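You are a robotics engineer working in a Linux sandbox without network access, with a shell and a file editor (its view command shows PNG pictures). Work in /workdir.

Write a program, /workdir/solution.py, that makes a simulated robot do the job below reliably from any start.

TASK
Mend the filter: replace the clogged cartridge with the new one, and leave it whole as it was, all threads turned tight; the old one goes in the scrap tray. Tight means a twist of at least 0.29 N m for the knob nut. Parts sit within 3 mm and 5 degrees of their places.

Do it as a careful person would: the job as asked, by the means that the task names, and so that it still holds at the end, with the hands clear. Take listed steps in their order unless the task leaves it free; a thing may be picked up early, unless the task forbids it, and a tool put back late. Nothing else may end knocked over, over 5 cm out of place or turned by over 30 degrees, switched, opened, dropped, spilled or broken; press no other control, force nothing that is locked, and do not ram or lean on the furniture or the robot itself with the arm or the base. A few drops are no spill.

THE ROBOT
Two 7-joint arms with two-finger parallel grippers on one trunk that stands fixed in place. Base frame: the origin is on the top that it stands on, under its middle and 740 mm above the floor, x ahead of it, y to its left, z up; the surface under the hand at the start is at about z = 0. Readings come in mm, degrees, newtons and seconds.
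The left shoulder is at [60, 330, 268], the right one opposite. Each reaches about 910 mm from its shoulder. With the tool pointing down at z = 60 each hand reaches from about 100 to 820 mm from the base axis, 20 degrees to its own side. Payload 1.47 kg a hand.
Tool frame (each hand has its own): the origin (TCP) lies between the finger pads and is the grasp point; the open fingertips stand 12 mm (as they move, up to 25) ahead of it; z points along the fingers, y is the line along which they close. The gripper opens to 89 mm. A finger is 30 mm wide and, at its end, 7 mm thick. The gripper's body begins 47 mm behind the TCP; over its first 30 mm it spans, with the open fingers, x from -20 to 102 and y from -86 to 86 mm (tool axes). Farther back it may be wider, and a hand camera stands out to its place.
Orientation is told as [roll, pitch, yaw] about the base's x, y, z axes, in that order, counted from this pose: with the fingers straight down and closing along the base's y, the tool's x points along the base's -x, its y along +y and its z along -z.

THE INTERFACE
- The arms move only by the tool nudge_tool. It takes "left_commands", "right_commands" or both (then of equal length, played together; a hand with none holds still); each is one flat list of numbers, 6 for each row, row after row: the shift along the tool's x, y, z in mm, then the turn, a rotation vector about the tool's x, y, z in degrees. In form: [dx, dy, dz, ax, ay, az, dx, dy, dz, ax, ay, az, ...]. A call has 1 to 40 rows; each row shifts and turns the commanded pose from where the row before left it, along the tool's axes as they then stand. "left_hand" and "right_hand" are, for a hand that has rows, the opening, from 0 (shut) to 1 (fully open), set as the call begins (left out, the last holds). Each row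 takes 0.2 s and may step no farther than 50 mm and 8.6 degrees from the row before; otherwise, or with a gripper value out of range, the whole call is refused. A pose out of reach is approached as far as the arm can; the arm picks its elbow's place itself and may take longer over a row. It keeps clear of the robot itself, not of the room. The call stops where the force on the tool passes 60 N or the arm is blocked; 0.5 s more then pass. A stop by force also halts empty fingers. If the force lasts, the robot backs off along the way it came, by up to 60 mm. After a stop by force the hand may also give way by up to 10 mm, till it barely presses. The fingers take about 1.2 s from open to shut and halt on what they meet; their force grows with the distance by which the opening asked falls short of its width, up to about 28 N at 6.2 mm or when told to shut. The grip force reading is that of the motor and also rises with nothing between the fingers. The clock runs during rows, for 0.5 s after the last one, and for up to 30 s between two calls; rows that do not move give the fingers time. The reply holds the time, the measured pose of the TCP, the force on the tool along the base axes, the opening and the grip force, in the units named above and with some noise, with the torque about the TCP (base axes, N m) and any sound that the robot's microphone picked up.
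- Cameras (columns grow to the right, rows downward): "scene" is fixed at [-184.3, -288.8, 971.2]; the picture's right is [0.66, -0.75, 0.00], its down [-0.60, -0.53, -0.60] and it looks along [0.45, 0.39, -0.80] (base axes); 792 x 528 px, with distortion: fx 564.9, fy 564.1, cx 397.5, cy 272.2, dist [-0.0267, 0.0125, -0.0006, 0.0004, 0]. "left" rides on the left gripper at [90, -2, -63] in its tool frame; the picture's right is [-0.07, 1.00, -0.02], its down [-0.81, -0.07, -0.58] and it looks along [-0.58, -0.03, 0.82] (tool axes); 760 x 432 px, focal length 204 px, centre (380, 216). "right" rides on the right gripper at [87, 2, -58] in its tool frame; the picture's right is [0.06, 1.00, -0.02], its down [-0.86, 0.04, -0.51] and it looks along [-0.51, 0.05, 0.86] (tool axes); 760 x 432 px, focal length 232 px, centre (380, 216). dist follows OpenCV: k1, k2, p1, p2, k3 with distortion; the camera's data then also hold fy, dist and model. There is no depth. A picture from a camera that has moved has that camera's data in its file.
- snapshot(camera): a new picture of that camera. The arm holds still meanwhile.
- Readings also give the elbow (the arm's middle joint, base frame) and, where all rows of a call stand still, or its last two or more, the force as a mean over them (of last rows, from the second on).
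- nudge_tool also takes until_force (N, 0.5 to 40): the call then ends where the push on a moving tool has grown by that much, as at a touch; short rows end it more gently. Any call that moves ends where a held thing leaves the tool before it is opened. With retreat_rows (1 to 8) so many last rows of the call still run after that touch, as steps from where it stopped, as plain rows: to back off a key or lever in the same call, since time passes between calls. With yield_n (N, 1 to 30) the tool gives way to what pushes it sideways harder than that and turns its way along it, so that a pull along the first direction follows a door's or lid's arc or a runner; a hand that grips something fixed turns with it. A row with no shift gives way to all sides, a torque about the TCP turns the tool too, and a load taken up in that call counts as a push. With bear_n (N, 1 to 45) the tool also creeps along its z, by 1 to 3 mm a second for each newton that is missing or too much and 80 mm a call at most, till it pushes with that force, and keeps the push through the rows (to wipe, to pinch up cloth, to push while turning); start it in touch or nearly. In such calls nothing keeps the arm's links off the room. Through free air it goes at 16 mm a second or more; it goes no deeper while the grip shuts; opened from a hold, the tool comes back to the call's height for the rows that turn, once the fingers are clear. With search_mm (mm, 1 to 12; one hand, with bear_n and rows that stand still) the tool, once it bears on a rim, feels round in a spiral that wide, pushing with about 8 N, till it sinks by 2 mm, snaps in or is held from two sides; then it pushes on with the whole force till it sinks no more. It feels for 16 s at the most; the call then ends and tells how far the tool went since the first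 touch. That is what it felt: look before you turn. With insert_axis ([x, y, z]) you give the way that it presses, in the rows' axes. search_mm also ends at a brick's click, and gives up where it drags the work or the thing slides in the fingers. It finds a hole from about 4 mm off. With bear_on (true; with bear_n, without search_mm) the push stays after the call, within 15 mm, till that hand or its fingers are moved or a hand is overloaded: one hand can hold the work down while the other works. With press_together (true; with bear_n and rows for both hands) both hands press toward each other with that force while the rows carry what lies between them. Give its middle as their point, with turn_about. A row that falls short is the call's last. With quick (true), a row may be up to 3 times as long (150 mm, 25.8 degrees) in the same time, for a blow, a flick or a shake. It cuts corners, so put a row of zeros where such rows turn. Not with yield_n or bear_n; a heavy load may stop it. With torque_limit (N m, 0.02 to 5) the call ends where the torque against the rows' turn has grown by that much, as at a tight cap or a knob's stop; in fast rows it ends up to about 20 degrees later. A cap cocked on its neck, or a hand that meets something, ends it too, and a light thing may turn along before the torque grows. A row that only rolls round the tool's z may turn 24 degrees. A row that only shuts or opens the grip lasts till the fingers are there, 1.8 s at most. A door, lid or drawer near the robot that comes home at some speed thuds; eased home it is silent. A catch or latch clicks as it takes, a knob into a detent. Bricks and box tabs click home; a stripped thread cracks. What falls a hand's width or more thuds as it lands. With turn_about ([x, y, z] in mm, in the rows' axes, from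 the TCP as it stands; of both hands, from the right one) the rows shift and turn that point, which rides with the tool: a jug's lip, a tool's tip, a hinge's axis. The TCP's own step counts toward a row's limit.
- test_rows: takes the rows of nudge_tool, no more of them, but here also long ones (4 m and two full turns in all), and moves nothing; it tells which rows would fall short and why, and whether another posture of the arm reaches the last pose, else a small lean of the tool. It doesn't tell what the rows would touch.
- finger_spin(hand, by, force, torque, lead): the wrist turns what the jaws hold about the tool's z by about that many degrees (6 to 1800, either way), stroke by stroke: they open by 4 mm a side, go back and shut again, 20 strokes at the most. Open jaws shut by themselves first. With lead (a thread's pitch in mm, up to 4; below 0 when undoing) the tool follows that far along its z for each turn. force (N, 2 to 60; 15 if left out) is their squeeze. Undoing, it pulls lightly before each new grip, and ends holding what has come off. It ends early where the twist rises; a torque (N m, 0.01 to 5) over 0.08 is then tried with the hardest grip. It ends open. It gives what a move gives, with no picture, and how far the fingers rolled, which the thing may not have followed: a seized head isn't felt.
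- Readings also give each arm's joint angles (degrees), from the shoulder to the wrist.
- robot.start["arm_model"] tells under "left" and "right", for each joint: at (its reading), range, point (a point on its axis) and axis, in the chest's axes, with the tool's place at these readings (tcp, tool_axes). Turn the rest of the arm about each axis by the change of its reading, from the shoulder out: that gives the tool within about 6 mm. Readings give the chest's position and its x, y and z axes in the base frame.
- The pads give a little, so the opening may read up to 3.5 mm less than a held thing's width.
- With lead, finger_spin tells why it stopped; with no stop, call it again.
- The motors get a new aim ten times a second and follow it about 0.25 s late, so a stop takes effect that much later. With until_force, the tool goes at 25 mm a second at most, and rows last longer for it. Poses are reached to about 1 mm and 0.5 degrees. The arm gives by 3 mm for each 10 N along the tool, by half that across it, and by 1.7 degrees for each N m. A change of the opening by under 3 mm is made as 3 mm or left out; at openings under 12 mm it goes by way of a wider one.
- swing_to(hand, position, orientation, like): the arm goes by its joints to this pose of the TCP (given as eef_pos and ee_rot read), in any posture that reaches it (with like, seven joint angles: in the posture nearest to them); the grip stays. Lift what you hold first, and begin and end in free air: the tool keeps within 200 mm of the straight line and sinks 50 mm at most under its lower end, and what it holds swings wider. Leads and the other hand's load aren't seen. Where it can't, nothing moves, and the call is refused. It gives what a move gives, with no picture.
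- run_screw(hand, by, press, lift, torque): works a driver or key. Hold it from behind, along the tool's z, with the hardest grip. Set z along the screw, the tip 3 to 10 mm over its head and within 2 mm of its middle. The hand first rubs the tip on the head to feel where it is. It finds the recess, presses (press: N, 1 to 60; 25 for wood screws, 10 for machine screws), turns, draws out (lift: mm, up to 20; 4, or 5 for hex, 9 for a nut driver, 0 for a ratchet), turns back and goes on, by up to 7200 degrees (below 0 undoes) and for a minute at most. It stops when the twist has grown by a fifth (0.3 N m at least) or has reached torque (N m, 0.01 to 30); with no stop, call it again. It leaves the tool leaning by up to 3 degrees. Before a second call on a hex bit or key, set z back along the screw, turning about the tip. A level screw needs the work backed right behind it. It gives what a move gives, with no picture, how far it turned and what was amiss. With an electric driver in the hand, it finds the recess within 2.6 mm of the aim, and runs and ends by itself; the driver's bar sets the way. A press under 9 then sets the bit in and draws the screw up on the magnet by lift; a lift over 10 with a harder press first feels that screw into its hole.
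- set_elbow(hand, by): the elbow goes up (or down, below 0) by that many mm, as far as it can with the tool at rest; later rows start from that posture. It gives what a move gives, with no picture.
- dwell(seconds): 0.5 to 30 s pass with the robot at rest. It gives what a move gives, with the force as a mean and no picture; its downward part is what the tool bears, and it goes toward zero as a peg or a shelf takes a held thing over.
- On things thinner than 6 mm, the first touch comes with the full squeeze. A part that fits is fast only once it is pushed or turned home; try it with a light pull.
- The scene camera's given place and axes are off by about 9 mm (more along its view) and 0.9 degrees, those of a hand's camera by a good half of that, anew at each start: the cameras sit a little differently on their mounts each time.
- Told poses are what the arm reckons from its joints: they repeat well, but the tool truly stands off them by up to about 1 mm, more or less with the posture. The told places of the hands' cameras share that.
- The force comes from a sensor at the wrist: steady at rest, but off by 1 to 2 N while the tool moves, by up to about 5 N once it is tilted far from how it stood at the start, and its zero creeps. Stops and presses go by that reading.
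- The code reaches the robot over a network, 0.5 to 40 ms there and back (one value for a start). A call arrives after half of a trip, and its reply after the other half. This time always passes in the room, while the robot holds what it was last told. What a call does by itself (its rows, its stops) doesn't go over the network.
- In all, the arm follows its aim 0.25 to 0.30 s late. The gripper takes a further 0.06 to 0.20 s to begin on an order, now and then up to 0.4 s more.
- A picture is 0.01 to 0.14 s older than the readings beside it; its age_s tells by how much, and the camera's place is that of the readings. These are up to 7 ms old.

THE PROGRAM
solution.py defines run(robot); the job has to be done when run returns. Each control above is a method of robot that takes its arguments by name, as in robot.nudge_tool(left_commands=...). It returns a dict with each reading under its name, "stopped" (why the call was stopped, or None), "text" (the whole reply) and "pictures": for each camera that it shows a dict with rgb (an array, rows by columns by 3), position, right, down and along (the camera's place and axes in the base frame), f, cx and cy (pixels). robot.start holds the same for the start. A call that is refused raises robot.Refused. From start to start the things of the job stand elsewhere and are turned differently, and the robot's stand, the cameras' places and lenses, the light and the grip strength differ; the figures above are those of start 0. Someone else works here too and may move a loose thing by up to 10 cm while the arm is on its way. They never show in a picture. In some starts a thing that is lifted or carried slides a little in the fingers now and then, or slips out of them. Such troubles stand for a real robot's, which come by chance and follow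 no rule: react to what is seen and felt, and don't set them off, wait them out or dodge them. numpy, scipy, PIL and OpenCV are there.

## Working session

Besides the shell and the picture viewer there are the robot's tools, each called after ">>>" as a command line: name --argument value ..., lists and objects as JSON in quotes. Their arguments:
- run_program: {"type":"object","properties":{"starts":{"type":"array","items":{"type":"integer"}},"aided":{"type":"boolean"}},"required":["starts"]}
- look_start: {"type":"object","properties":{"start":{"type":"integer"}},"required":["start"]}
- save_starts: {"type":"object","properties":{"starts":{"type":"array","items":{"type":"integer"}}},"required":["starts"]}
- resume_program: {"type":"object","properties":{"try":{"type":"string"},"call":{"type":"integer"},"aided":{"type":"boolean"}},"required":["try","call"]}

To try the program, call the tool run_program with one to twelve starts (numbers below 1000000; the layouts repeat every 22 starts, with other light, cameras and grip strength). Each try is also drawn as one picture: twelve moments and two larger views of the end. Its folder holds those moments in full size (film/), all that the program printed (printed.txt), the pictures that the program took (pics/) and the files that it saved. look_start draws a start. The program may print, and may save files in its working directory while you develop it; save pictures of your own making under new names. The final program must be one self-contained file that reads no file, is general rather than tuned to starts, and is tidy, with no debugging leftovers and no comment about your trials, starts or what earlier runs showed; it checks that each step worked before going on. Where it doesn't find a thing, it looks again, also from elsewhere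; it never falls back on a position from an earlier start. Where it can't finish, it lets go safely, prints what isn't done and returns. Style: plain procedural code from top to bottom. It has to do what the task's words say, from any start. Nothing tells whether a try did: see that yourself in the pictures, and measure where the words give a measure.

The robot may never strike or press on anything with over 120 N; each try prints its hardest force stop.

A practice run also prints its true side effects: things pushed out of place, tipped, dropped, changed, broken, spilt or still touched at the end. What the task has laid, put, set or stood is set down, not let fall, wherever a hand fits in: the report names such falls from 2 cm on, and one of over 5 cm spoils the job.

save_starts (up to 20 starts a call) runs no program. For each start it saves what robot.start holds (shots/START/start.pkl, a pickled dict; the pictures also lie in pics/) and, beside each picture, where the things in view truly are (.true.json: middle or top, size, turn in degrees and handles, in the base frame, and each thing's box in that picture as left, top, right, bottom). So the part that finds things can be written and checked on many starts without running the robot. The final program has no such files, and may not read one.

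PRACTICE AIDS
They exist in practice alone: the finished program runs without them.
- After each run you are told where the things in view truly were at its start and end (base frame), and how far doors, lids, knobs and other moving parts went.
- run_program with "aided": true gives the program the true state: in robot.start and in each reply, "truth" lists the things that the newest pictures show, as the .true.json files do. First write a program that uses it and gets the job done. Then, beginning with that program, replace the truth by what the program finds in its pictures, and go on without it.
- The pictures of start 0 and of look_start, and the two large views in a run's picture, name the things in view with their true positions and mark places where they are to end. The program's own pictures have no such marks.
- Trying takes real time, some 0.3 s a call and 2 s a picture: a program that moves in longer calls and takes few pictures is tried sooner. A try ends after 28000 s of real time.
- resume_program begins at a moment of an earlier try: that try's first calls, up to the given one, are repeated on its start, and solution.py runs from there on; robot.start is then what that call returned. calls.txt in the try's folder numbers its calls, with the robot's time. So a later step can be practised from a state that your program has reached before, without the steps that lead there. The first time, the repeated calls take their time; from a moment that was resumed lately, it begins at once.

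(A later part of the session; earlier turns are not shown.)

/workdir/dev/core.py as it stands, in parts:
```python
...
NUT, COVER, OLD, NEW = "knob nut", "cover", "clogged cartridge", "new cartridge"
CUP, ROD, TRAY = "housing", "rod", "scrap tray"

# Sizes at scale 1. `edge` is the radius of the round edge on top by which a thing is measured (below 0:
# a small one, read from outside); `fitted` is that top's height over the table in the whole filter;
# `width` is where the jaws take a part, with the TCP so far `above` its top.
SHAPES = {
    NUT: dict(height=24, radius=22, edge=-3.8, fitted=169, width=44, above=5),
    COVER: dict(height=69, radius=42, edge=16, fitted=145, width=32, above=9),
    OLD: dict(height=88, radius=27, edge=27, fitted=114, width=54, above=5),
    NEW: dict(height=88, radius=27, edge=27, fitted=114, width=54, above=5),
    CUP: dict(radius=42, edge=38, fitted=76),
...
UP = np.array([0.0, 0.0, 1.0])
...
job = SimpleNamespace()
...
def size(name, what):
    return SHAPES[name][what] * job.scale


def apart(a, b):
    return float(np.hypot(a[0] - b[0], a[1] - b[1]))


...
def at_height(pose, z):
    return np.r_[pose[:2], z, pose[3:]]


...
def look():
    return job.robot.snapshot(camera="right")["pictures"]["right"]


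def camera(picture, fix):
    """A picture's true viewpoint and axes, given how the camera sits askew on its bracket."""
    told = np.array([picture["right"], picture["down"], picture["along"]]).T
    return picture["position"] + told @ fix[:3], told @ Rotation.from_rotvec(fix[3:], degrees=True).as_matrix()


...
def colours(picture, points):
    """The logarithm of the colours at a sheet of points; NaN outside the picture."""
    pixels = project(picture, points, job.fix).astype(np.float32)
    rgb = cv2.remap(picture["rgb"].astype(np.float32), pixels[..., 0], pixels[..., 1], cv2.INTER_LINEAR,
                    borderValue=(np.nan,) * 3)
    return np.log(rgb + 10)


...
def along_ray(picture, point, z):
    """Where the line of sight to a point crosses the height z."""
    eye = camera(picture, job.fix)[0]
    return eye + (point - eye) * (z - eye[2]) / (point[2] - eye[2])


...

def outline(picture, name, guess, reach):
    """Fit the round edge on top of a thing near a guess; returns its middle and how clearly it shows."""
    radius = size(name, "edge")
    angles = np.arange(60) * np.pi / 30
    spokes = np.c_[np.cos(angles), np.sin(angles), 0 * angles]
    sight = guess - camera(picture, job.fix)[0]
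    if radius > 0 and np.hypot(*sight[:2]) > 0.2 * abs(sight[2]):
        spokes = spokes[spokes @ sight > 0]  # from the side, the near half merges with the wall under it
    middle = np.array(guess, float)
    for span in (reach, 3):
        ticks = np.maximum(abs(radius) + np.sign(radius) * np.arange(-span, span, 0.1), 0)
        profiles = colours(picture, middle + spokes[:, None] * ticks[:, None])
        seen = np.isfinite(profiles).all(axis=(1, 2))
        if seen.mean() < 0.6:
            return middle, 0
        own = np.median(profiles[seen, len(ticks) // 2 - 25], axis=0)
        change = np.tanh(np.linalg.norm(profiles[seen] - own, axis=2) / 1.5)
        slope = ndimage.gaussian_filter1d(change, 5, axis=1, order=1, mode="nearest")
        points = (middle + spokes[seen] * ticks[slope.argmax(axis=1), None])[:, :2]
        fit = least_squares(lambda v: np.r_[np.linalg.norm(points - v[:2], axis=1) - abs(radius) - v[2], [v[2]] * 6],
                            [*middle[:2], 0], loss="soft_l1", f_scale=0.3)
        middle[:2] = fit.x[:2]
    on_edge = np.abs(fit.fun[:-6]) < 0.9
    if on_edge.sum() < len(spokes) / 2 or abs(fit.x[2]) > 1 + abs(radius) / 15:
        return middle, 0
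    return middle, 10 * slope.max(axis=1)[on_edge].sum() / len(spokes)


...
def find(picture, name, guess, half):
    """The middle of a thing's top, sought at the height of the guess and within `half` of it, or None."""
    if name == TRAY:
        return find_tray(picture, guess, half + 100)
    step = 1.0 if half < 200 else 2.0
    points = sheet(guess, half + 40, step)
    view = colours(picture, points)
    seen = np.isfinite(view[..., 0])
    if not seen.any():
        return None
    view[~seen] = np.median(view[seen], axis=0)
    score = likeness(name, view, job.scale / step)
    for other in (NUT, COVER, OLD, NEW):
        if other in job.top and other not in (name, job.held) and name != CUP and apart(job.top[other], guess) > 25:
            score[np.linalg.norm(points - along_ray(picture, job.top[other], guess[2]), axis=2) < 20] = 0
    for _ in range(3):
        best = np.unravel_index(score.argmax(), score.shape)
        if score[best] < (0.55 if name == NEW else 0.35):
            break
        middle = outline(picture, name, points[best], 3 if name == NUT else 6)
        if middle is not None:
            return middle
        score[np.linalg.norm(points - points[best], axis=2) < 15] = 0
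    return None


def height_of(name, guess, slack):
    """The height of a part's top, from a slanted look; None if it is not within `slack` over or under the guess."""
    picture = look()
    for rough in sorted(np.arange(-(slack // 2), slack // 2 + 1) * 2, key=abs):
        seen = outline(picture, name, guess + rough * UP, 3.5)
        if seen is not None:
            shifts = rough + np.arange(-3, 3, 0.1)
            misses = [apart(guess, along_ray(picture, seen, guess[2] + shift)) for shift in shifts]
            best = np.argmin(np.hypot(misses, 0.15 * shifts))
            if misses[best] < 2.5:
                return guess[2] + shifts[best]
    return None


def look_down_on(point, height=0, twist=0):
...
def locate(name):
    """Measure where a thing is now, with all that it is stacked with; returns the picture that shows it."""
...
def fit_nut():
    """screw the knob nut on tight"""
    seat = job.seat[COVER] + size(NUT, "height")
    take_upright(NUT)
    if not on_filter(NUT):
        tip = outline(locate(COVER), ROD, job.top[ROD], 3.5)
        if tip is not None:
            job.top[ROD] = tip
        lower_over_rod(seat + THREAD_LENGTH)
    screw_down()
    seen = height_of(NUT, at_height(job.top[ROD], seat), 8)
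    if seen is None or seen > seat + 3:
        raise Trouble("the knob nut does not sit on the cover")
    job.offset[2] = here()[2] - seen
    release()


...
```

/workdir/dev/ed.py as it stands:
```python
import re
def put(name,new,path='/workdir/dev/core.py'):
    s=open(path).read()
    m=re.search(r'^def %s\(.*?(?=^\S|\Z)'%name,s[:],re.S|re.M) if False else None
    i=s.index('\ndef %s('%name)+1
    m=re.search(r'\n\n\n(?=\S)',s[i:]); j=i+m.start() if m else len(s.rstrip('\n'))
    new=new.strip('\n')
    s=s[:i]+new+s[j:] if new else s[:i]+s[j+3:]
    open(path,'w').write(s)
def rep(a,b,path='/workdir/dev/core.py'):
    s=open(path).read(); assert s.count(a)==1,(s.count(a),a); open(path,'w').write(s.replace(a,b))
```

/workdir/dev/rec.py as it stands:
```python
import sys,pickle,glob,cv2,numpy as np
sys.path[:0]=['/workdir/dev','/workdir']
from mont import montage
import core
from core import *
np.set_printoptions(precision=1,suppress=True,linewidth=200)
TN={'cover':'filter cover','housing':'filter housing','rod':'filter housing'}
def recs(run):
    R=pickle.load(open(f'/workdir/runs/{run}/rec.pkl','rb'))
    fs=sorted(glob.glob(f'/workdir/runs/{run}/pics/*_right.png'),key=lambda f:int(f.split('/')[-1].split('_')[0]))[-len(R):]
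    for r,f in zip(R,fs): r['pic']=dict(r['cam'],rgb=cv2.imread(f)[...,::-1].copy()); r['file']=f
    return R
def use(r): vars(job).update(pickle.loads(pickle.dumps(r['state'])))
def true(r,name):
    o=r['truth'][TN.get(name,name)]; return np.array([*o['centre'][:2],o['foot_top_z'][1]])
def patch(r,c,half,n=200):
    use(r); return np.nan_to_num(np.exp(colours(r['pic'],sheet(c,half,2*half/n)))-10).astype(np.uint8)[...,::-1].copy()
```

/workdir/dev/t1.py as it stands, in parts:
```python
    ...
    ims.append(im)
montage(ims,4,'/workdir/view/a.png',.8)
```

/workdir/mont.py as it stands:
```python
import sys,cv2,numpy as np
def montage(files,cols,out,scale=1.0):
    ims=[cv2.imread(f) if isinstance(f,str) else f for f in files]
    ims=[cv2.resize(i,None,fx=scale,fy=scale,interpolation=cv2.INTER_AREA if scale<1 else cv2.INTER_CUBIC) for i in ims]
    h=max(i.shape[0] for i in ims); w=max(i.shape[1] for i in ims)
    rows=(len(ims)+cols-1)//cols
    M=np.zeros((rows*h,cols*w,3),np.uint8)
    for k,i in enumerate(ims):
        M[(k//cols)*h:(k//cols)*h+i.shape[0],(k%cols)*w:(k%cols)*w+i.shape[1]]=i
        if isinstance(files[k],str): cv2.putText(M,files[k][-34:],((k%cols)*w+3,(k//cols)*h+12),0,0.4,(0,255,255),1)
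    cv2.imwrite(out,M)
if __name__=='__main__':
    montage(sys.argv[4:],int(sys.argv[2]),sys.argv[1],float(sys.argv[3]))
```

View /workdir/runs/010_start6/film.png

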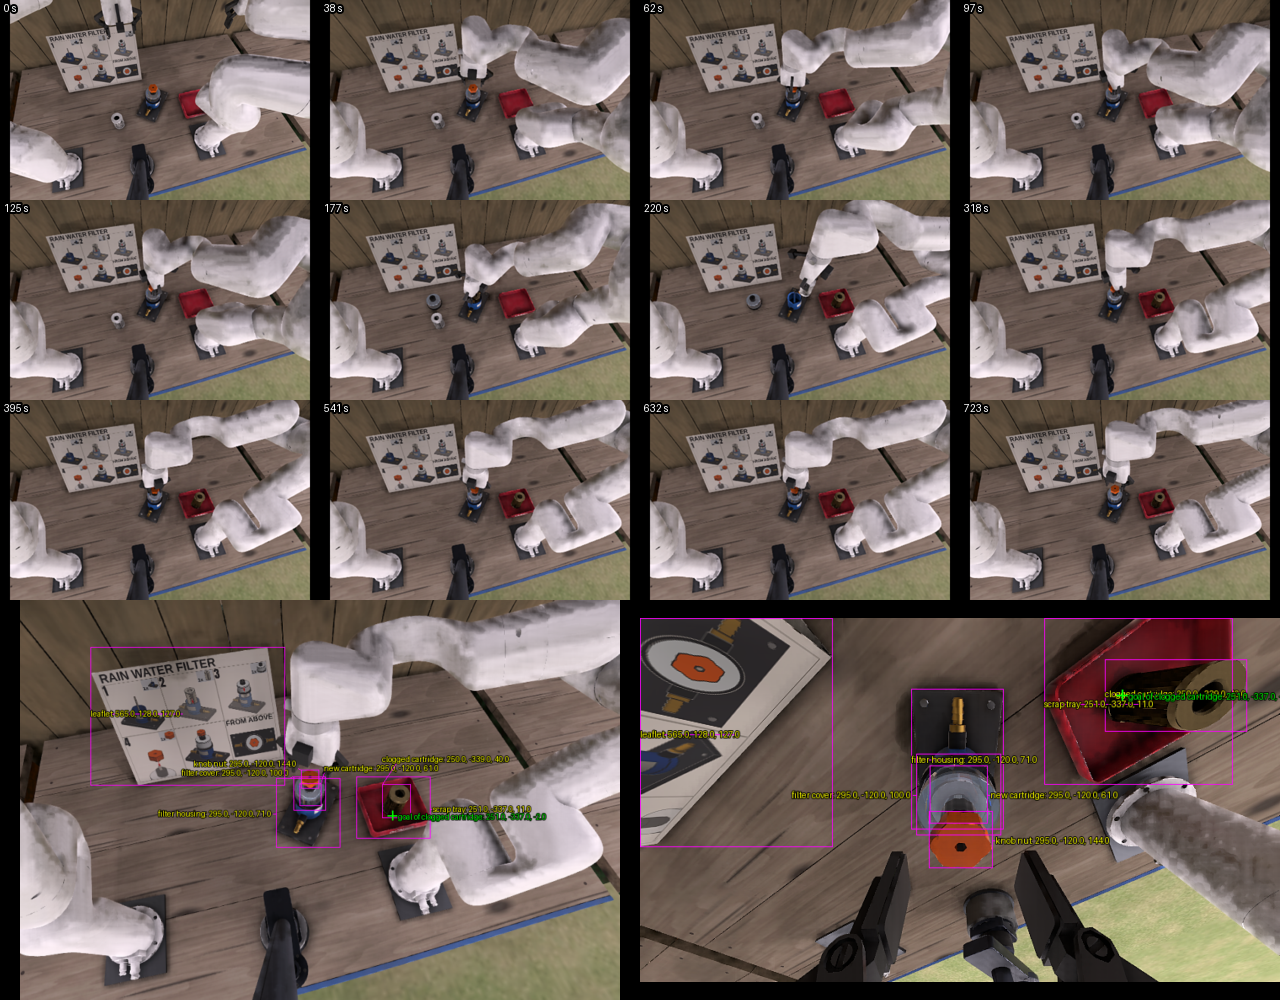

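```bash
cd /workdir && cat dev/p2.py | head -40; python3 - <<'E'
import sys; sys.path.insert(0,'dev')
from rec import *
for r in recs('010_start6'): print(r['n'], r['stack'][-4:], r['state'].get('held'))
E
```

```text
from p1 import *
from scipy import ndimage
def redness(c): return (c[...,0]-c[...,1:].max(-1))/(c[...,0]+20)
def around(img,r,n=12):
    h,w=img.shape
    return np.array([cv2.warpAffine(img,np.float32([[1,0,r*np.cos(a)],[0,1,r*np.sin(a)]]),(w,h),borderMode=cv2.BORDER_REPLICATE) for a in np.arange(n)*2*np.pi/n])
def nut_score(rgb,step):
    red=np.log(rgb[...,0]+10)
    return np.minimum(around(redness(rgb),12/step).min(0)*4-.8,around(red,9/step).min(0)-around(red,1.5/step).mean(0))
def ring_score(rgb,step):
    L=np.log(rgb.min(-1)+10)
    band=around(L,19/step,16).min(0)
    return np.minimum(2*(band-np.median(around(L,33/step,16),0)),band-around(L,6/step).mean(0))
def outline(pic,c,r,feat,reach):
    c=np.array(c,float)
    a=np.arange(48)*np.pi/24; d=np.c_[np.cos(a),np.sin(a),0*a]
    for it in range(2):
        t=np.arange(r-reach,r+reach,.1)
        pr=feat(sample(pic,c+d[:,None]*t[:,None]))
        g=-ndimage.gaussian_filter1d(pr,5,axis=1,order=1,mode='nearest')
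        p=c[:2]+d[:,:2]*t[g.argmax(1),None]
        s=least_squares(lambda v:np.linalg.norm(p-v[:2],axis=1)-v[2],[*c[:2],r],loss='cauchy',f_scale=.5)
        c[:2]=s.x[:2]
    return c,s.x[2],np.mean(np.abs(s.fun)<.7)
def best(pic,c,half,step,fn):
    g=plane(c,half,step); sc=fn(sample(pic,g),step); i=np.unravel_index(sc.argmax(),sc.shape)
    return g[i],sc[i],g,sc
if __name__=='__main__':
  D=load(); np.set_printoptions(precision=2,suppress=True,linewidth=200)
  for k,(sh,T) in D.items():
    kn=T['knob nut']; c=np.array([*kn['centre'][:2],kn['foot_top_z'][1]])
    uv=[];sc=[];rr=[]
    for s in sh[2:]:
        b,v,_,_=best(s['pic'],c,40,1,nut_score)
        b,r,q=outline(s['pic'],b,3.6,lambda x:-x[...,0],2.5)
        uv.append(project(s['pic'],b)); sc.append(v); rr.append(q)
    def ba(ix):
        def res(v): return np.r_[np.concatenate([project(sh[2+i]['pic'],v[6:],v[:6])-uv[i] for i in ix])/.4,v[:3]/4,v[3:6]/.4]
        return least_squares(res,np.r_[np.zeros(6),c])
    s=ba([0,1,2,3,4])
6 ['<module>', 'measure_filter', 'survey', 'look'] None
8 ['<module>', 'measure_filter', 'survey', 'look'] None
10 ['<module>', 'measure_filter', 'survey', 'look'] None
13 ['calibrate', 'locate', 'look_down_on', 'look'] None
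16 ['measure_filter', 'calibrate', 'look_down_on', 'look'] None
19 ['measure_filter', 'calibrate', 'look_down_on', 'look'] None
22 ['measure_filter', 'calibrate', 'look_down_on', 'look'] None
25 ['<module>', 'measure_filter', 'calibrate', 'look'] None
28 ['<module>', 'measure_filter', 'calibrate', 'look'] None
31 ['measure_filter', 'calibrate', 'look_down_on', 'look'] None
34 ['grip', 'locate', 'look_down_on', 'look'] None
38 ['<module>', 'measure_filter', 'grip', 'look'] None
40 ['<module>', 'measure_filter', 'grip', 'look'] None
99 ['grip', 'locate', 'look_down_on', 'look'] None
103 ['<module>', 'remove_cover', 'grip', 'look'] None
108 ['<module>', 'remove_cover', 'grip', 'look'] None
120 ['grip', 'locate', 'look_down_on', 'look'] None
124 ['<module>', 'scrap_old', 'grip', 'look'] None
130 ['<module>', 'scrap_old', 'grip', 'look'] None
139 ['scrap_old', 'locate', 'look_down_on', 'look'] clogged cartridge
148 ['grip', 'locate', 'look_down_on', 'look'] None
152 ['fit_new', 'take_upright', 'grip', 'look'] None
158 ['fit_new', 'take_upright', 'grip', 'look'] None
167 ['fit_new', 'locate', 'look_down_on', 'look'] new cartridge
170 ['<module>', 'fit_new', 'thread_onto_rod', 'look'] new cartridge
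184 ['grip', 'locate', 'look_down_on', 'look'] None
188 ['fit_cover', 'take_upright', 'grip', 'look'] None
191 ['fit_cover', 'take_upright', 'grip', 'look'] None
196 ['fit_cover', 'locate', 'look_down_on', 'look'] cover
199 ['<module>', 'fit_cover', 'thread_onto_rod', 'look'] cover
210 ['grip', 'locate', 'look_down_on', 'look'] None
214 ['fit_nut', 'take_upright', 'grip', 'look'] None
220 ['fit_nut', 'take_upright', 'grip', 'look'] None
229 ['fit_nut', 'locate', 'look_down_on', 'look'] knob nut
232 ['<module>', 'fit_nut', 'thread_onto_rod', 'look'] knob nut
```

```bash
cd /workdir && python3 - <<'E'
import sys; sys.path.insert(0,'dev')
from rec import *
ims=[]
for k in range(8):
    for r in recs(f'010_start{k}'):
        st=r['stack']
        if 'thread_onto_rod' in st and r['state']['held']==NEW:
            ims.append(patch(r,true(r,NEW),45,200))
        elif st[-2]=='grip' and 'fit_new' in st: ims.append(patch(r,true(r,NEW),45,200))
        elif st[-2]=='grip' and 'scrap_old' in st: ims.append(patch(r,true(r,OLD),45,200))
print(len(ims))
ims=ims[:24]
while len(ims)%6: ims.append(ims[0]*0)
cv2.imwrite('view/a.png',np.vstack([np.hstack(ims[i:i+6]) for i in range(0,len(ims),6)]))
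E
```

```text
26
```

View /workdir/view/a.png

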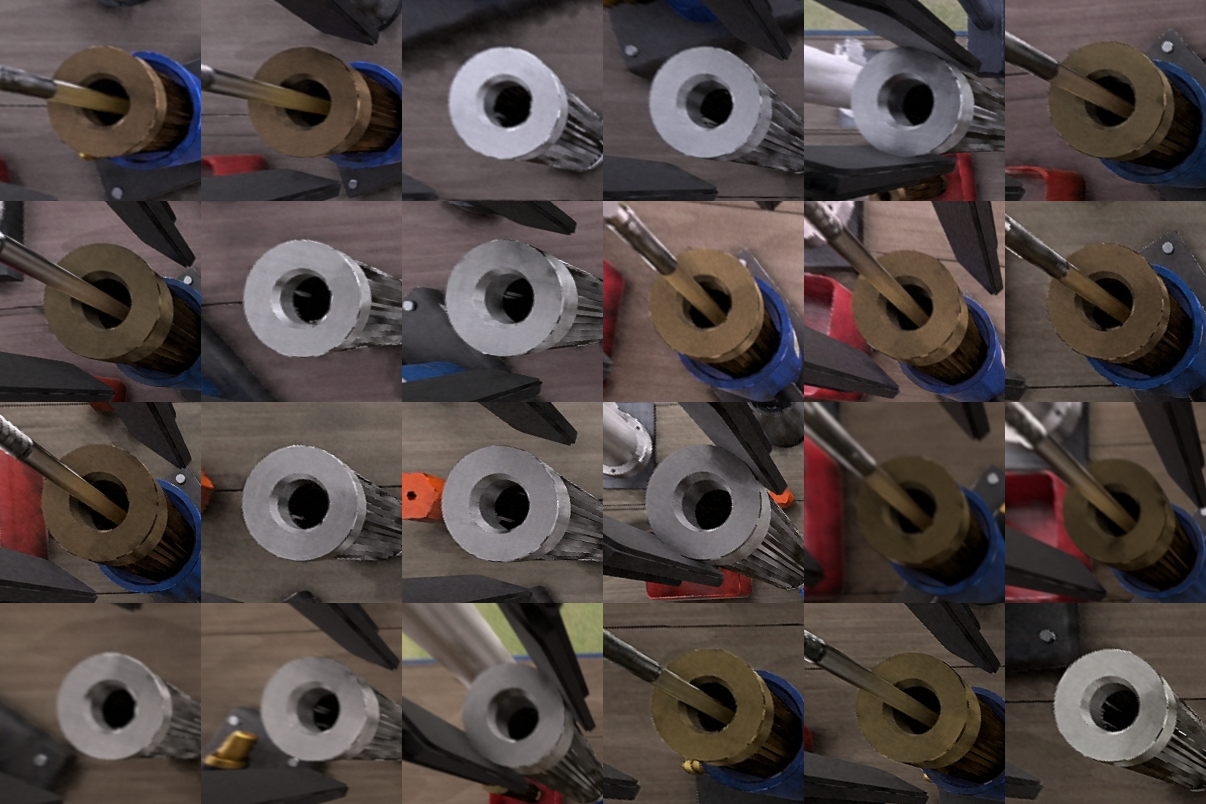

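```bash
cd /workdir && python3 - <<'E'
import sys; sys.path.insert(0,'dev')
from ed import *
rep("""    if radius > 0 and np.hypot(*sight[:2]) > 0.2 * abs(sight[2]):
        spokes = spokes[spokes @ sight > 0]  # from the side, the near half merges with the wall under it
""","""    if abs(radius) > 10 and np.hypot(*sight[:2]) > 0.2 * abs(sight[2]):
        spokes = spokes[radius * spokes @ sight > 0]  # from the side, one half merges with the wall under it
""")
rep("""        middle = outline(picture, name, points[best], 3 if name == NUT else 6)
        if middle is not None:
""","""        middle, clarity = outline(picture, name, points[best], 3 if name == NUT else 6)
        if clarity:
""")
rep("""        tip = outline(locate(COVER), ROD, job.top[ROD], 3.5)
        if tip is not None:
""","""        tip, clarity = outline(locate(COVER), ROD, job.top[ROD], 3.5)
        if clarity:
""")
rep("OLD: dict(height=88, radius=27, edge=27,","OLD: dict(height=88, radius=27, edge=-12,")
rep("NEW: dict(height=88, radius=27, edge=27,","NEW: dict(height=88, radius=27, edge=-12,")
rep("""(below 0:
# a small one, read from outside); `fitted`""","""(below 0:
# one that is read from outside, as a hole's); `fitted`""")
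put('height_of','''
def height_of(name, guess, slack):
    """The height of a part's top, from a slanted look; None if it is not within `slack` over or under the guess."""
    picture = look()
    clearest, height = 0.15, None
    for rough in np.arange(-(slack // 2), slack // 2 + 1) * 2:
        seen, clarity = outline(picture, name, guess + rough * UP, 3.5)
        shifts = rough + np.arange(-3, 3, 0.1)
        misses = [apart(guess, along_ray(picture, seen, guess[2] + shift)) for shift in shifts]
        best = np.argmin(np.hypot(misses, 0.15 * shifts))
        if misses[best] < 2.5 and clarity > clearest:
            clearest, height = clarity, guess[2] + shifts[best]
    return height
''')
E
cat > dev/t2.py <<'E'
import sys; sys.path.insert(0,'/workdir/dev')
from rec import *
import glob
STEP={'remove_cover':COVER,'scrap_old':OLD,'fit_new':NEW,'fit_cover':COVER,'fit_nut':NUT,'measure_filter':NUT}
for d in sorted(glob.glob(f'/workdir/runs/{sys.argv[1]}*')):
    run=d.split('/')[-1]
    for r in recs(run):
        st=r['stack']; name=next((STEP[s] for s in st if s in STEP),None)
        if st[-2] in('grip','thread_onto_rod','height_of') and name in eval(sys.argv[2]):
            use(r); c=true(r,name); core.look=lambda:r['pic']
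            q=[outline(r['pic'],name,c+dz*UP,3.5)[1] for dz in range(-14,15,2)]
            h=[core.height_of(name,c+dz*UP,14) for dz in (0,7.3)]
            print(run[4:],r['n'],name[:5],'H' if job.held else ' ',' '.join('%2d'%(100*v) if v else ' .' for v in q),[None if x is None else round(float(x-c[2]),1) for x in h])
E
python3 dev/t2.py 010 "(OLD,NEW)"
```

```text
start0 124 clogg    .  . 26 46 46 44 44 45 47 45  .  .  .  .  . [-1.0, 0.3]
start0 130 clogg    7  .  .  7 55 54 54 55 54  .  .  2  .  .  2 [-1.9, -1.7]
start0 152 new c    .  . 53 53 54 54 55 55 55 50  .  .  .  .  . [-1.0, -1.7]
start0 158 new c    .  0  . 12 55 55 55 55 55  .  .  .  1  .  . [-2.1, -3.8]
start0 170 new c H  7  .  .  7 56 54 53 55 54  .  7  .  .  2  . [-3.1, -3.8]
start2 128 clogg    1  .  1 54 50 50 49 48 48 48  .  .  3  .  . [-3.1, -3.8]
start2 134 clogg   11 11  .  .  1 47 48 51 51  5  .  .  .  .  . [-1.2, -1.0]
start2 154 new c    .  .  . 51 50 48 48 46 45 45  .  .  .  .  . [-3.1, -3.8]
start2 157 new c    9  4  .  . 38 52 54 56 51  2  .  .  .  .  . [-1.4, -1.4]
start3 119 clogg    .  . 45 46 47 48 48 48 47 49  . 45  .  .  . [1.0, 0.3]
start3 125 clogg    8  1  1  . 50 47 47 48 46  .  .  .  .  .  . [-3.1, -3.8]
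start5 132 clogg    .  .  . 46 46 46 45 46 45 45 18  .  .  .  . [-1.7, -3.8]
start5 138 clogg   19  .  .  . 53 46 47 51 56  .  .  .  .  .  . [-1.0, -1.0]
start5 160 new c    5  .  1 60 59 60 61 61 61 61 33  .  .  .  . [1.0, -1.2]
start5 166 new c    .  .  .  .  . 57 55 58 60  .  .  .  .  .  . [-0.5, -0.5]
start5 178 new c H 13  .  .  . 60 55 54 54 53 17  .  .  .  .  3 [-3.1, -1.8]
start6 124 clogg    . 37 41 42 41 42 42 43  .  .  .  .  .  .  . [-3.0, -3.7]
start6 130 clogg    .  1  . 44 45 45 44  .  .  .  .  4  .  .  8 [-4.8, -4.6]
start6 152 new c    . 50 46 46 45 45 44 40 18  .  .  .  .  .  . [-9.1, -5.0]
start6 158 new c    4  .  . 49 49 49 49 10  .  2  .  .  2  .  . [-4.7, -5.0]
start6 170 new c H  1  . 49 46 46 43 45  .  .  .  .  2  1  .  7 [-7.1, -5.8]
start7 141 clogg    .  . 19 55 54 54 54 53 48  9  .  .  .  .  . [-5.1, -3.5]
start7 147 clogg   20  1  2  2 54 56 56  .  4  .  .  .  .  .  . [-3.9, -4.1]
start7 172 new c    .  .  . 56 55 55 55 56  4  .  .  .  .  3  2 [-5.1, -1.7]
start7 174 new c   23  .  .  . 57 58 57 47  4  .  .  .  .  .  6 [-3.5, -3.8]
start7 182 new c H  8  .  . 31 49 49 50 44  .  .  .  .  .  .  8 [-3.4, -3.2]
```

```bash
cd /workdir && python3 - <<'E'
import sys; sys.path.insert(0,'dev')
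from ed import *
put('height_of','''
def height_of(name, guess, slack):
    """The height of a part's top, from a slanted look; None if it is not within `slack` over or under the guess."""
    picture, z = look(), guess[2]
    for shifts in (np.arange(-slack, slack + 1, 2), [0]):
        fits = [outline(picture, name, at_height(guess, z + shift), 3.5) for shift in shifts]
        seen, clarity = max(fits, key=lambda fit: fit[1])
        levels = seen[2] + np.arange(-9, 9, 0.1)
        misses = [apart(guess, along_ray(picture, seen, level)) for level in levels]
        best = np.argmin(np.hypot(misses, 0.1 * (levels - guess[2])))
        if clarity < 0.18 or misses[best] > 2.5:
            return None
        z = levels[best]
    return z if abs(z - guess[2]) <= slack else None
''')
E
python3 - <<'E'
import sys; sys.path.insert(0,'/workdir/dev')
from rec import *
# radial profile of the hole, sideways to the line of sight
for k in (0,2,5,6,7):
  for r in recs(f'010_start{k}'):
    st=r['stack']
    for name,step in ((NEW,'fit_new'),(OLD,'scrap_old')):
      if step in st and 'grip' in st:
        use(r); c=true(r,name); m,q=outline(r['pic'],name,c,3.5)
        if not q: print(k,name,'no'); continue
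        s=m-camera(r['pic'],job.fix)[0]; u=np.array([-s[1],s[0],0]); u/=np.linalg.norm(u)
        t=np.arange(-32,32,.1); p=colours(r['pic'],(m+t[:,None]*u)[None]).mean(2)[0]
        g=np.abs(ndimage.gaussian_filter1d(p,4,order=1))
        f=lambda a,b:t[(t>a)&(t<b)][g[(t>a)&(t<b)].argmax()]
        print(k,name[:4],st[-2][:5],'hole %.1f outer %.1f'%((f(9,15)-f(-15,-9))/2/job.scale,(f(23,30)-f(-30,-23))/2/job.scale),'q %.2f'%q,m-c)
E
```

```text
0 clog look_ hole 11.0 outer 26.9 q 0.37 [-0.8  0.8  0. ]
0 clog grip hole 10.3 outer 26.2 q 0.46 [0.6 1.9 0. ]
0 clog grip hole 11.3 outer 26.6 q 0.56 [1.2 2.3 0. ]
0 new  look_ hole 10.6 outer 27.2 q 0.32 [-0.5  0.2  0. ]
0 new  grip hole 10.2 outer 27.0 q 0.55 [1.4 2.3 0. ]
0 new  grip hole 11.3 outer 26.8 q 0.56 [1.6 2.2 0. ]
2 clog look_ hole 11.4 outer 27.1 q 0.39 [-0.9 -0.4  0. ]
2 clog grip hole 9.4 outer 25.9 q 0.49 [0.  1.7 0. ]
2 clog grip hole 11.2 outer 26.6 q 0.51 [-0.  2.  0.]
2 new  look_ hole 10.7 outer 26.8 q 0.47 [-1.4  0.1  0. ]
2 new  grip hole 9.3 outer 26.5 q 0.47 [-1.4  1.5  0. ]
2 new  grip hole 11.4 outer 26.2 q 0.57 [-1.9  2.3  0. ]
5 clog look_ hole 11.3 outer 27.2 q 0.50 [0.3 0.5 0. ]
5 clog grip hole 10.7 outer 27.5 q 0.47 [0.7 0.9 0. ]
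5 clog grip hole 10.2 outer 27.4 q 0.52 [0.6 1.5 0. ]
5 new  look_ hole 11.0 outer 26.8 q 0.35 [-0.8 -0.1  0. ]
5 new  grip hole 10.9 outer 26.9 q 0.61 [0.6 1.  0. ]
5 new  grip hole 11.7 outer 27.0 q 0.58 [1.2 0.6 0. ]
6 clog look_ hole 10.2 outer 26.4 q 0.35 [-0.9  0.3  0. ]
6 clog grip hole 9.5 outer 24.7 q 0.43 [2.7 3.  0. ]
6 clogged cartridge no
6 new  look_ hole 9.5 outer 26.4 q 0.35 [0.  0.3 0. ]
6 new  grip hole 9.5 outer 25.3 q 0.41 [0.8 4.5 0. ]
6 new  grip hole 11.3 outer 31.0 q 0.10 [0.5 5.9 0. ]
7 clog look_ hole 11.4 outer 26.7 q 0.30 [-1.4 -0.1  0. ]
7 clog grip hole 10.1 outer 25.8 q 0.53 [1.5 3.3 0. ]
7 clogged cartridge no
7 new  look_ hole 11.1 outer 26.5 q 0.36 [-2.5  0.   0. ]
7 new  look_ hole 11.0 outer 26.6 q 0.44 [-0.6  0.1  0. ]
7 new  grip hole 11.1 outer 25.6 q 0.56 [0.7 3.6 0. ]
7 new  grip hole 10.9 outer 25.3 q 0.47 [1.6 4.9 0. ]
```

```bash
cd /workdir && python3 - <<'E'
import sys; sys.path.insert(0,'dev')
from ed import *
rep('''# Sizes at scale 1. `edge` is the radius of the round edge on top by which a thing is measured (below 0:
# one that is read from outside, as a hole's); `fitted` is that top's height over the table in the whole filter;
# `width` is where the jaws take a part, with the TCP so far `above` its top.''',
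'''# Sizes at scale 1. `edge` and `near_edge` are the radii of the round edges on top by which a thing is measured
# from above and from close by (below 0: read from outside, as a hole's); `fitted` is that top's height over
# the table in the whole filter; `width` is where the jaws take a part, with the TCP so far `above` its top.''')
rep("edge=-3.8, fitted","edge=-3.8, near_edge=-3.8, fitted")
rep("edge=16, fitted","edge=16, near_edge=16, fitted")
rep("OLD: dict(height=88, radius=27, edge=-12,","OLD: dict(height=88, radius=27, edge=27, near_edge=-11,")
rep("NEW: dict(height=88, radius=27, edge=-12,","NEW: dict(height=88, radius=27, edge=27, near_edge=-11,")
rep('''def outline(picture, name, guess, reach):
    """Fit the round edge on top of a thing near a guess; returns its middle and how clearly it shows."""
    radius = size(name, "edge")
''','''def outline(picture, radius, guess, reach):
    """Fit a level round edge near a guess; returns its middle and how clearly it shows."""
''')
rep("outline(picture, name, points[best],","outline(picture, size(name, \"edge\"), points[best],")
rep("outline(picture, name, at_height(guess, z + shift), 3.5)","outline(picture, size(name, \"near_edge\"), at_height(guess, z + shift), 3.5)")
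rep("outline(locate(COVER), ROD, job.top[ROD], 3.5)","outline(locate(COVER), size(ROD, \"edge\"), job.top[ROD], 3.5)")
rep("outline(r['pic'],name,c+dz*UP,3.5)","outline(r['pic'],size(name,'near_edge'),c+dz*UP,3.5)",'dev/t2.py')
E
python3 dev/t2.py 010 "(OLD,NEW,COVER,NUT)" | sort -k3,3 -s
```

```text
start0 124 clogg    .  . 43 45 44 48 48 48 45  . 26  .  .  .  . [-3.8, -3.7]
start0 130 clogg    .  .  .  5 55 54 54 56  .  .  .  .  .  .  . [-2.6, -2.6]
start2 128 clogg    .  1  . 51 52 51 51 53 52  . 12  .  .  .  . [-2.8, -2.7]
start2 134 clogg   13  1  .  . 52 50 47 48  .  .  .  .  3  .  . [-2.2, -2.2]
start3 119 clogg    . 27 41 43 46 46 48 49 51  9  .  .  .  .  . [-3.4, -3.2]
start3 125 clogg    8  .  3 42 50 51 49 49  .  .  .  .  .  .  . [-3.2, -3.1]
start5 132 clogg    .  . 44 46 45 47 47 47 48  .  .  .  .  .  . [-2.3, -2.2]
start5 138 clogg    .  .  .  . 49 48 49 47 44  .  8  9  .  .  . [-2.3, -2.3]
start6 124 clogg   13 37 41 41 42 44 44 42  .  .  .  .  .  3  . [-6.0, -5.9]
start6 130 clogg    .  .  . 43 44 45 47  .  .  .  .  .  .  7  8 [-5.5, -5.4]
start7 141 clogg    .  5 55 56 56 56 56 52  .  .  .  .  .  4  . [-4.6, -4.5]
start7 147 clogg   16  2  2 59 56 58 56  9  .  .  .  .  .  .  . [-4.5, -4.3]
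start0 106 cover    .  .  .  . 38 38 38 38  4  .  .  .  .  .  . [-2.3, -2.2]
start0 108 cover    .  .  .  .  . 37 37 37  .  .  3  .  .  .  . [-1.9, -1.9]
start0 186 cover    9  9  . 31 46 46 47 47 48  .  .  .  .  .  4 [-1.6, -1.5]
start0 192 cover    .  .  .  .  . 23 24 22 24  .  3  3  .  .  . [-0.5, -0.4]
start0 204 cover H  .  .  7  .  . 24 25 22  .  .  .  .  .  .  . [-1.2, -1.2]
start2 103 cover    .  .  .  . 33 42 43 42  9  .  .  .  .  .  1 [-1.3, -1.3]
start2 109 cover   12 14  . 11  . 36 36 37  3  .  .  .  .  .  . [-0.8, -0.8]
start3 96 cover   17 15 18 44 44 44 44 44 11  7  4  3  3  3  . [-1.5, -1.4]
start3 102 cover    .  .  .  .  . 33 33 33  .  .  .  6  .  .  . [-1.9, -1.8]
start4 116 cover    .  .  .  . 43 42 42 42 43  2  .  .  .  .  . [-0.8, -0.7]
start4 118 cover   10  .  .  . 20 45 44 44  4  .  .  .  8 10 11 [-1.2, -1.1]
start5 112 cover    .  .  .  . 46 45 43 44 44  .  .  .  .  .  3 [-0.6, -0.6]
start5 116 cover    .  .  .  .  . 37 34 34 13  .  2  .  . 14 16 [-0.5, -0.4]
start5 194 cover    .  9 12  . 41 53 52 52 53  .  2  2  .  .  . [0.2, 0.3]
start5 200 cover    .  .  .  .  . 16 46 45 45  .  .  .  5  .  . [0.4, 0.5]
start6 103 cover    .  . 14 36 36 36 29  9  6  .  .  3  .  4  3 [-3.6, -3.6]
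start6 108 cover    .  .  . 30 28 26 14  . 11  .  .  .  .  .  . [-4.5, -4.5]
start6 188 cover    . 15 39 39 40 40 41 11  .  .  .  .  1  .  . [-5.0, -4.9]
start6 191 cover    .  9  . 33 34 34  .  4  .  7  9  .  .  .  8 [-4.7, -4.7]
start6 199 cover H  5  . 10 17 15 17  .  .  .  .  .  .  .  .  . [None, None]
start7 111 cover    .  . 18 31 37 37 37 37  .  .  .  .  .  7  . [-2.3, -2.2]
start7 116 cover    . 13  .  . 34 35 35  .  .  .  3  3  .  .  . [-2.6, -2.6]
start0 38 knob     .  0  0  5 54 56 56 57 57 57  9  1  .  .  . [-0.6, -0.4]
start0 44 knob     1  .  1  1  . 57 61 62 62 45  0  0  . 15 26 [-0.0, -0.0]
start0 219 knob     0  0  2  6 55 57 58 58 58 59 10  3  .  .  0 [-0.0, 0.1]
start0 225 knob     0  0  0  0  0  . 61 61 62 61  0  0  .  2  . [0.4, 0.5]
start0 237 knob  H  3  .  1  1  3 57 59 59 60 58  1  0  .  3  . [0.1, 0.1]
start1 38 knob     .  1  3  8 61 61 61 61 61  .  3  0  0  .  1 [-1.5, -1.4]
start1 44 knob     1  0  .  . 46 65 65 65  .  0  0  2 13  . 13 [-1.6, -1.5]
start1 52 knob     .  .  2 14 60 60 60 61 61  .  1  .  .  1  . [-1.9, -1.8]
start1 56 knob     1  .  1  . 38 65 65 66 33  1  .  . 11  . 12 [-1.5, -1.5]
start1 64 knob     1  1  9 22 60 60 61 61 61 14  .  .  .  0  . [-1.9, -1.8]
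start1 70 knob     .  1  .  .  6 65 65 66  .  .  .  4 14 13  . [-1.9, -1.9]
start1 78 knob     .  .  5 28 60 60 60 60 61  .  1  1  0  0  1 [-2.1, -2.0]
start1 84 knob     .  .  0  .  . 64 64 65  2  2  0  4 11 14  . [-1.6, -1.5]
start2 38 knob     1  1  1  4 58 61 62 62 62 62  0  0  0  0 10 [-0.3, -0.2]
start2 40 knob     3  0  .  .  2 62 65 65 66  .  0  1  3 31 31 [-0.4, -0.3]
start3 38 knob     1  1  3  2 54 54 55 55 55 56 19  .  1  .  . [-0.6, -0.5]
start3 44 knob     1  .  1  0  8 62 62 63 63  .  .  0 11 17 10 [-1.0, -0.9]
start4 38 knob     1  0  1 48 56 56 56 56 57 57  1  0  0  0  4 [-1.3, -1.2]
start4 44 knob     .  .  0  1  5 63 63 64 64  1  0  .  .  .  . [-1.1, -1.0]
start5 38 knob     1  .  1  1  2 59 59 60 60 60 60  2  .  1  1 [0.9, 1.0]
start5 44 knob     1  1  .  .  . 27 66 66 66 67  .  0  1  4  6 [0.7, 0.8]
start6 38 knob     1  5 41 45 45 46 47 46 10  4  0  0  .  .  1 [-4.3, -4.2]
start6 40 knob     .  .  . 49 53 54 54  8  0  2  3  .  5  0  1 [-4.3, -4.3]
start6 214 knob     1  1  9 48 49 50 50 51 50  .  .  0  .  0  2 [-3.1, -3.0]
start6 220 knob     0  0  .  5 54 55 56 54  0  .  1  .  0  1  1 [-3.3, -3.2]
start6 232 knob  H  1  1  5 50 52 53 52  .  0  1  .  4  6  3  . [-4.8, -4.8]
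start7 38 knob     1  1  1  3 60 62 62 62 62  2  1  0  0  .  2 [-1.1, -1.0]
start7 44 knob     1  .  1  1  . 65 65 65  .  1  .  2  6  6  . [-1.8, -1.8]
start0 152 new c    .  . 52 53 54 54 54 55 57  .  .  .  .  .  . [-4.5, -4.4]
start0 158 new c    .  .  0 55 56 55 55 56  .  .  .  .  2  .  . [-2.8, -2.8]
start0 170 new c H  .  .  . 35 55 56 55 55 36  .  .  .  2  .  . [-2.9, -2.8]
start2 154 new c    .  . 35 50 51 51 51 51 51  .  .  .  .  3  . [-2.7, -2.6]
start2 157 new c    .  0  .  . 53 53 54 53  .  2  .  .  .  .  . [-1.9, -1.9]
start5 160 new c    .  .  . 60 60 60 59 59 60  .  .  .  .  .  . [-2.5, -2.4]
start5 166 new c    0  .  .  . 58 58 57 57 57  7  .  .  3  .  . [-1.4, -1.3]
start5 178 new c H  .  .  . 24 61 59 58 56  .  .  .  .  .  .  . [-2.4, -2.3]
start6 152 new c   48 50 49 49 49 47 48 35  7  .  .  .  .  .  1 [-7.1, None]
start6 158 new c    .  . 50 49 50 50 50  9  .  .  .  .  .  2  . [-5.8, -5.6]
start6 170 new c H  5  3 44 46 46 49 23  .  7  6  .  2  1  9  7 [-6.9, None]
start7 172 new c    .  . 55 55 55 55 57 46  .  6  .  .  .  .  1 [-4.5, -4.4]
start7 174 new c   15  .  . 59 56 55 57 55  .  .  2  .  .  4  1 [-3.9, -3.9]
start7 182 new c H 10  1  . 52 48 52 54  .  .  .  .  .  .  4  . [-4.2, -4.2]
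```

```bash
cd /workdir && sed -i 's/near_edge=-11,/near_edge=-13,/' dev/core.py && python3 dev/t2.py 010 "(OLD,NEW)" | sort -k3,3 -s
```

```text
start0 124 clogg    .  .  9 23 45 44 44 44 40 42 41  .  .  .  . [-1.4, -1.3]
start0 130 clogg    4  .  3  3  7 54 54 54 56 49  .  2  2  2  . [-1.6, -1.6]
start2 128 clogg    1  2  4  . 48 48 46 48 49 49 46  .  .  .  . [-0.9, -0.9]
start2 134 clogg    7  9  1  1  . 53 51 50 50  .  .  .  4  .  . [-0.7, -0.7]
start3 119 clogg    .  .  . 51 46 43 43 45 46 44 44  .  .  .  . [-1.2, -0.8]
start3 125 clogg    7  .  .  . 50 47 46 46 45 13  .  .  .  .  . [-1.5, -1.3]
start5 132 clogg    1  1  . 31 42 42 47 47 47 49 43  .  .  .  . [-0.3, -0.1]
start5 138 clogg   18  .  .  . 20 52 48 49 51 48  .  .  .  .  . [-0.7, -0.7]
start6 124 clogg    .  . 33 39 39 38 41 41 39 31  .  .  .  .  2 [-3.9, -3.8]
start6 130 clogg    4  1  . 41 41 39 40 42  .  5  .  .  .  5  . [-4.6, -4.5]
start7 141 clogg    .  .  . 54 52 52 52 52 49 22  .  .  .  .  . [-3.4, -3.4]
start7 147 clogg   17  .  2  2 55 55 57 55  .  .  .  .  .  .  . [-3.6, -3.6]
start0 152 new c    .  .  . 54 51 49 49 50 49 49 18  .  .  .  . [-2.8, -2.7]
start0 158 new c    5  .  0  0 56 54 54 55 55  .  . 10  .  .  . [-2.0, -1.9]
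start0 170 new c H  7  5  .  . 41 53 53 48 47 47  .  .  .  3  . [-1.8, -1.7]
start2 154 new c    1  .  5  . 46 45 42 41 42 45 36 22  .  .  1 [-0.4, -0.3]
start2 157 new c    .  6  .  1  . 55 53 52 50 39  .  .  .  .  . [-1.0, -1.0]
start5 160 new c    1  4  1  . 59 57 58 59 60 59 53 19  .  .  . [-1.0, -1.0]
start5 166 new c    .  0  .  .  . 61 59 60 60 62  .  .  .  .  . [-0.0, 0.1]
start5 178 new c H 12  .  .  .  . 53 54 55 51 30  .  .  .  4  4 [-1.2, -1.2]
start6 152 new c    0  . 47 39 38 36 37 38 36  .  .  .  .  .  . [-4.7, -4.4]
start6 158 new c    .  .  4 48 47 46 47 32  .  .  .  .  .  3  2 [-4.8, -4.8]
start6 170 new c H  . 10  0 44 43 42 38  .  .  .  2  2  2  3  8 [-5.2, -5.1]
start7 172 new c    .  .  . 56 55 56 56 55 56  . 26  .  .  .  2 [-3.0, -2.9]
start7 174 new c   22 17  3  . 58 55 55 54 18  .  .  .  .  .  7 [-2.8, -2.8]
start7 182 new c H  7  .  .  . 51 48 49 46 15  .  .  .  .  6  . [-3.0, -2.9]
```

```bash
cd /workdir && sed -i 's/if clarity < 0.18 or/if clarity < 0.14 or/' dev/core.py && cat dev/core.py dev/wrap.py > solution.py && python3 -m pyflakes dev/core.py; python3 -c "import ast;ast.parse(open('solution.py').read())"
```

```text
python3.13: No module named pyflakes
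```

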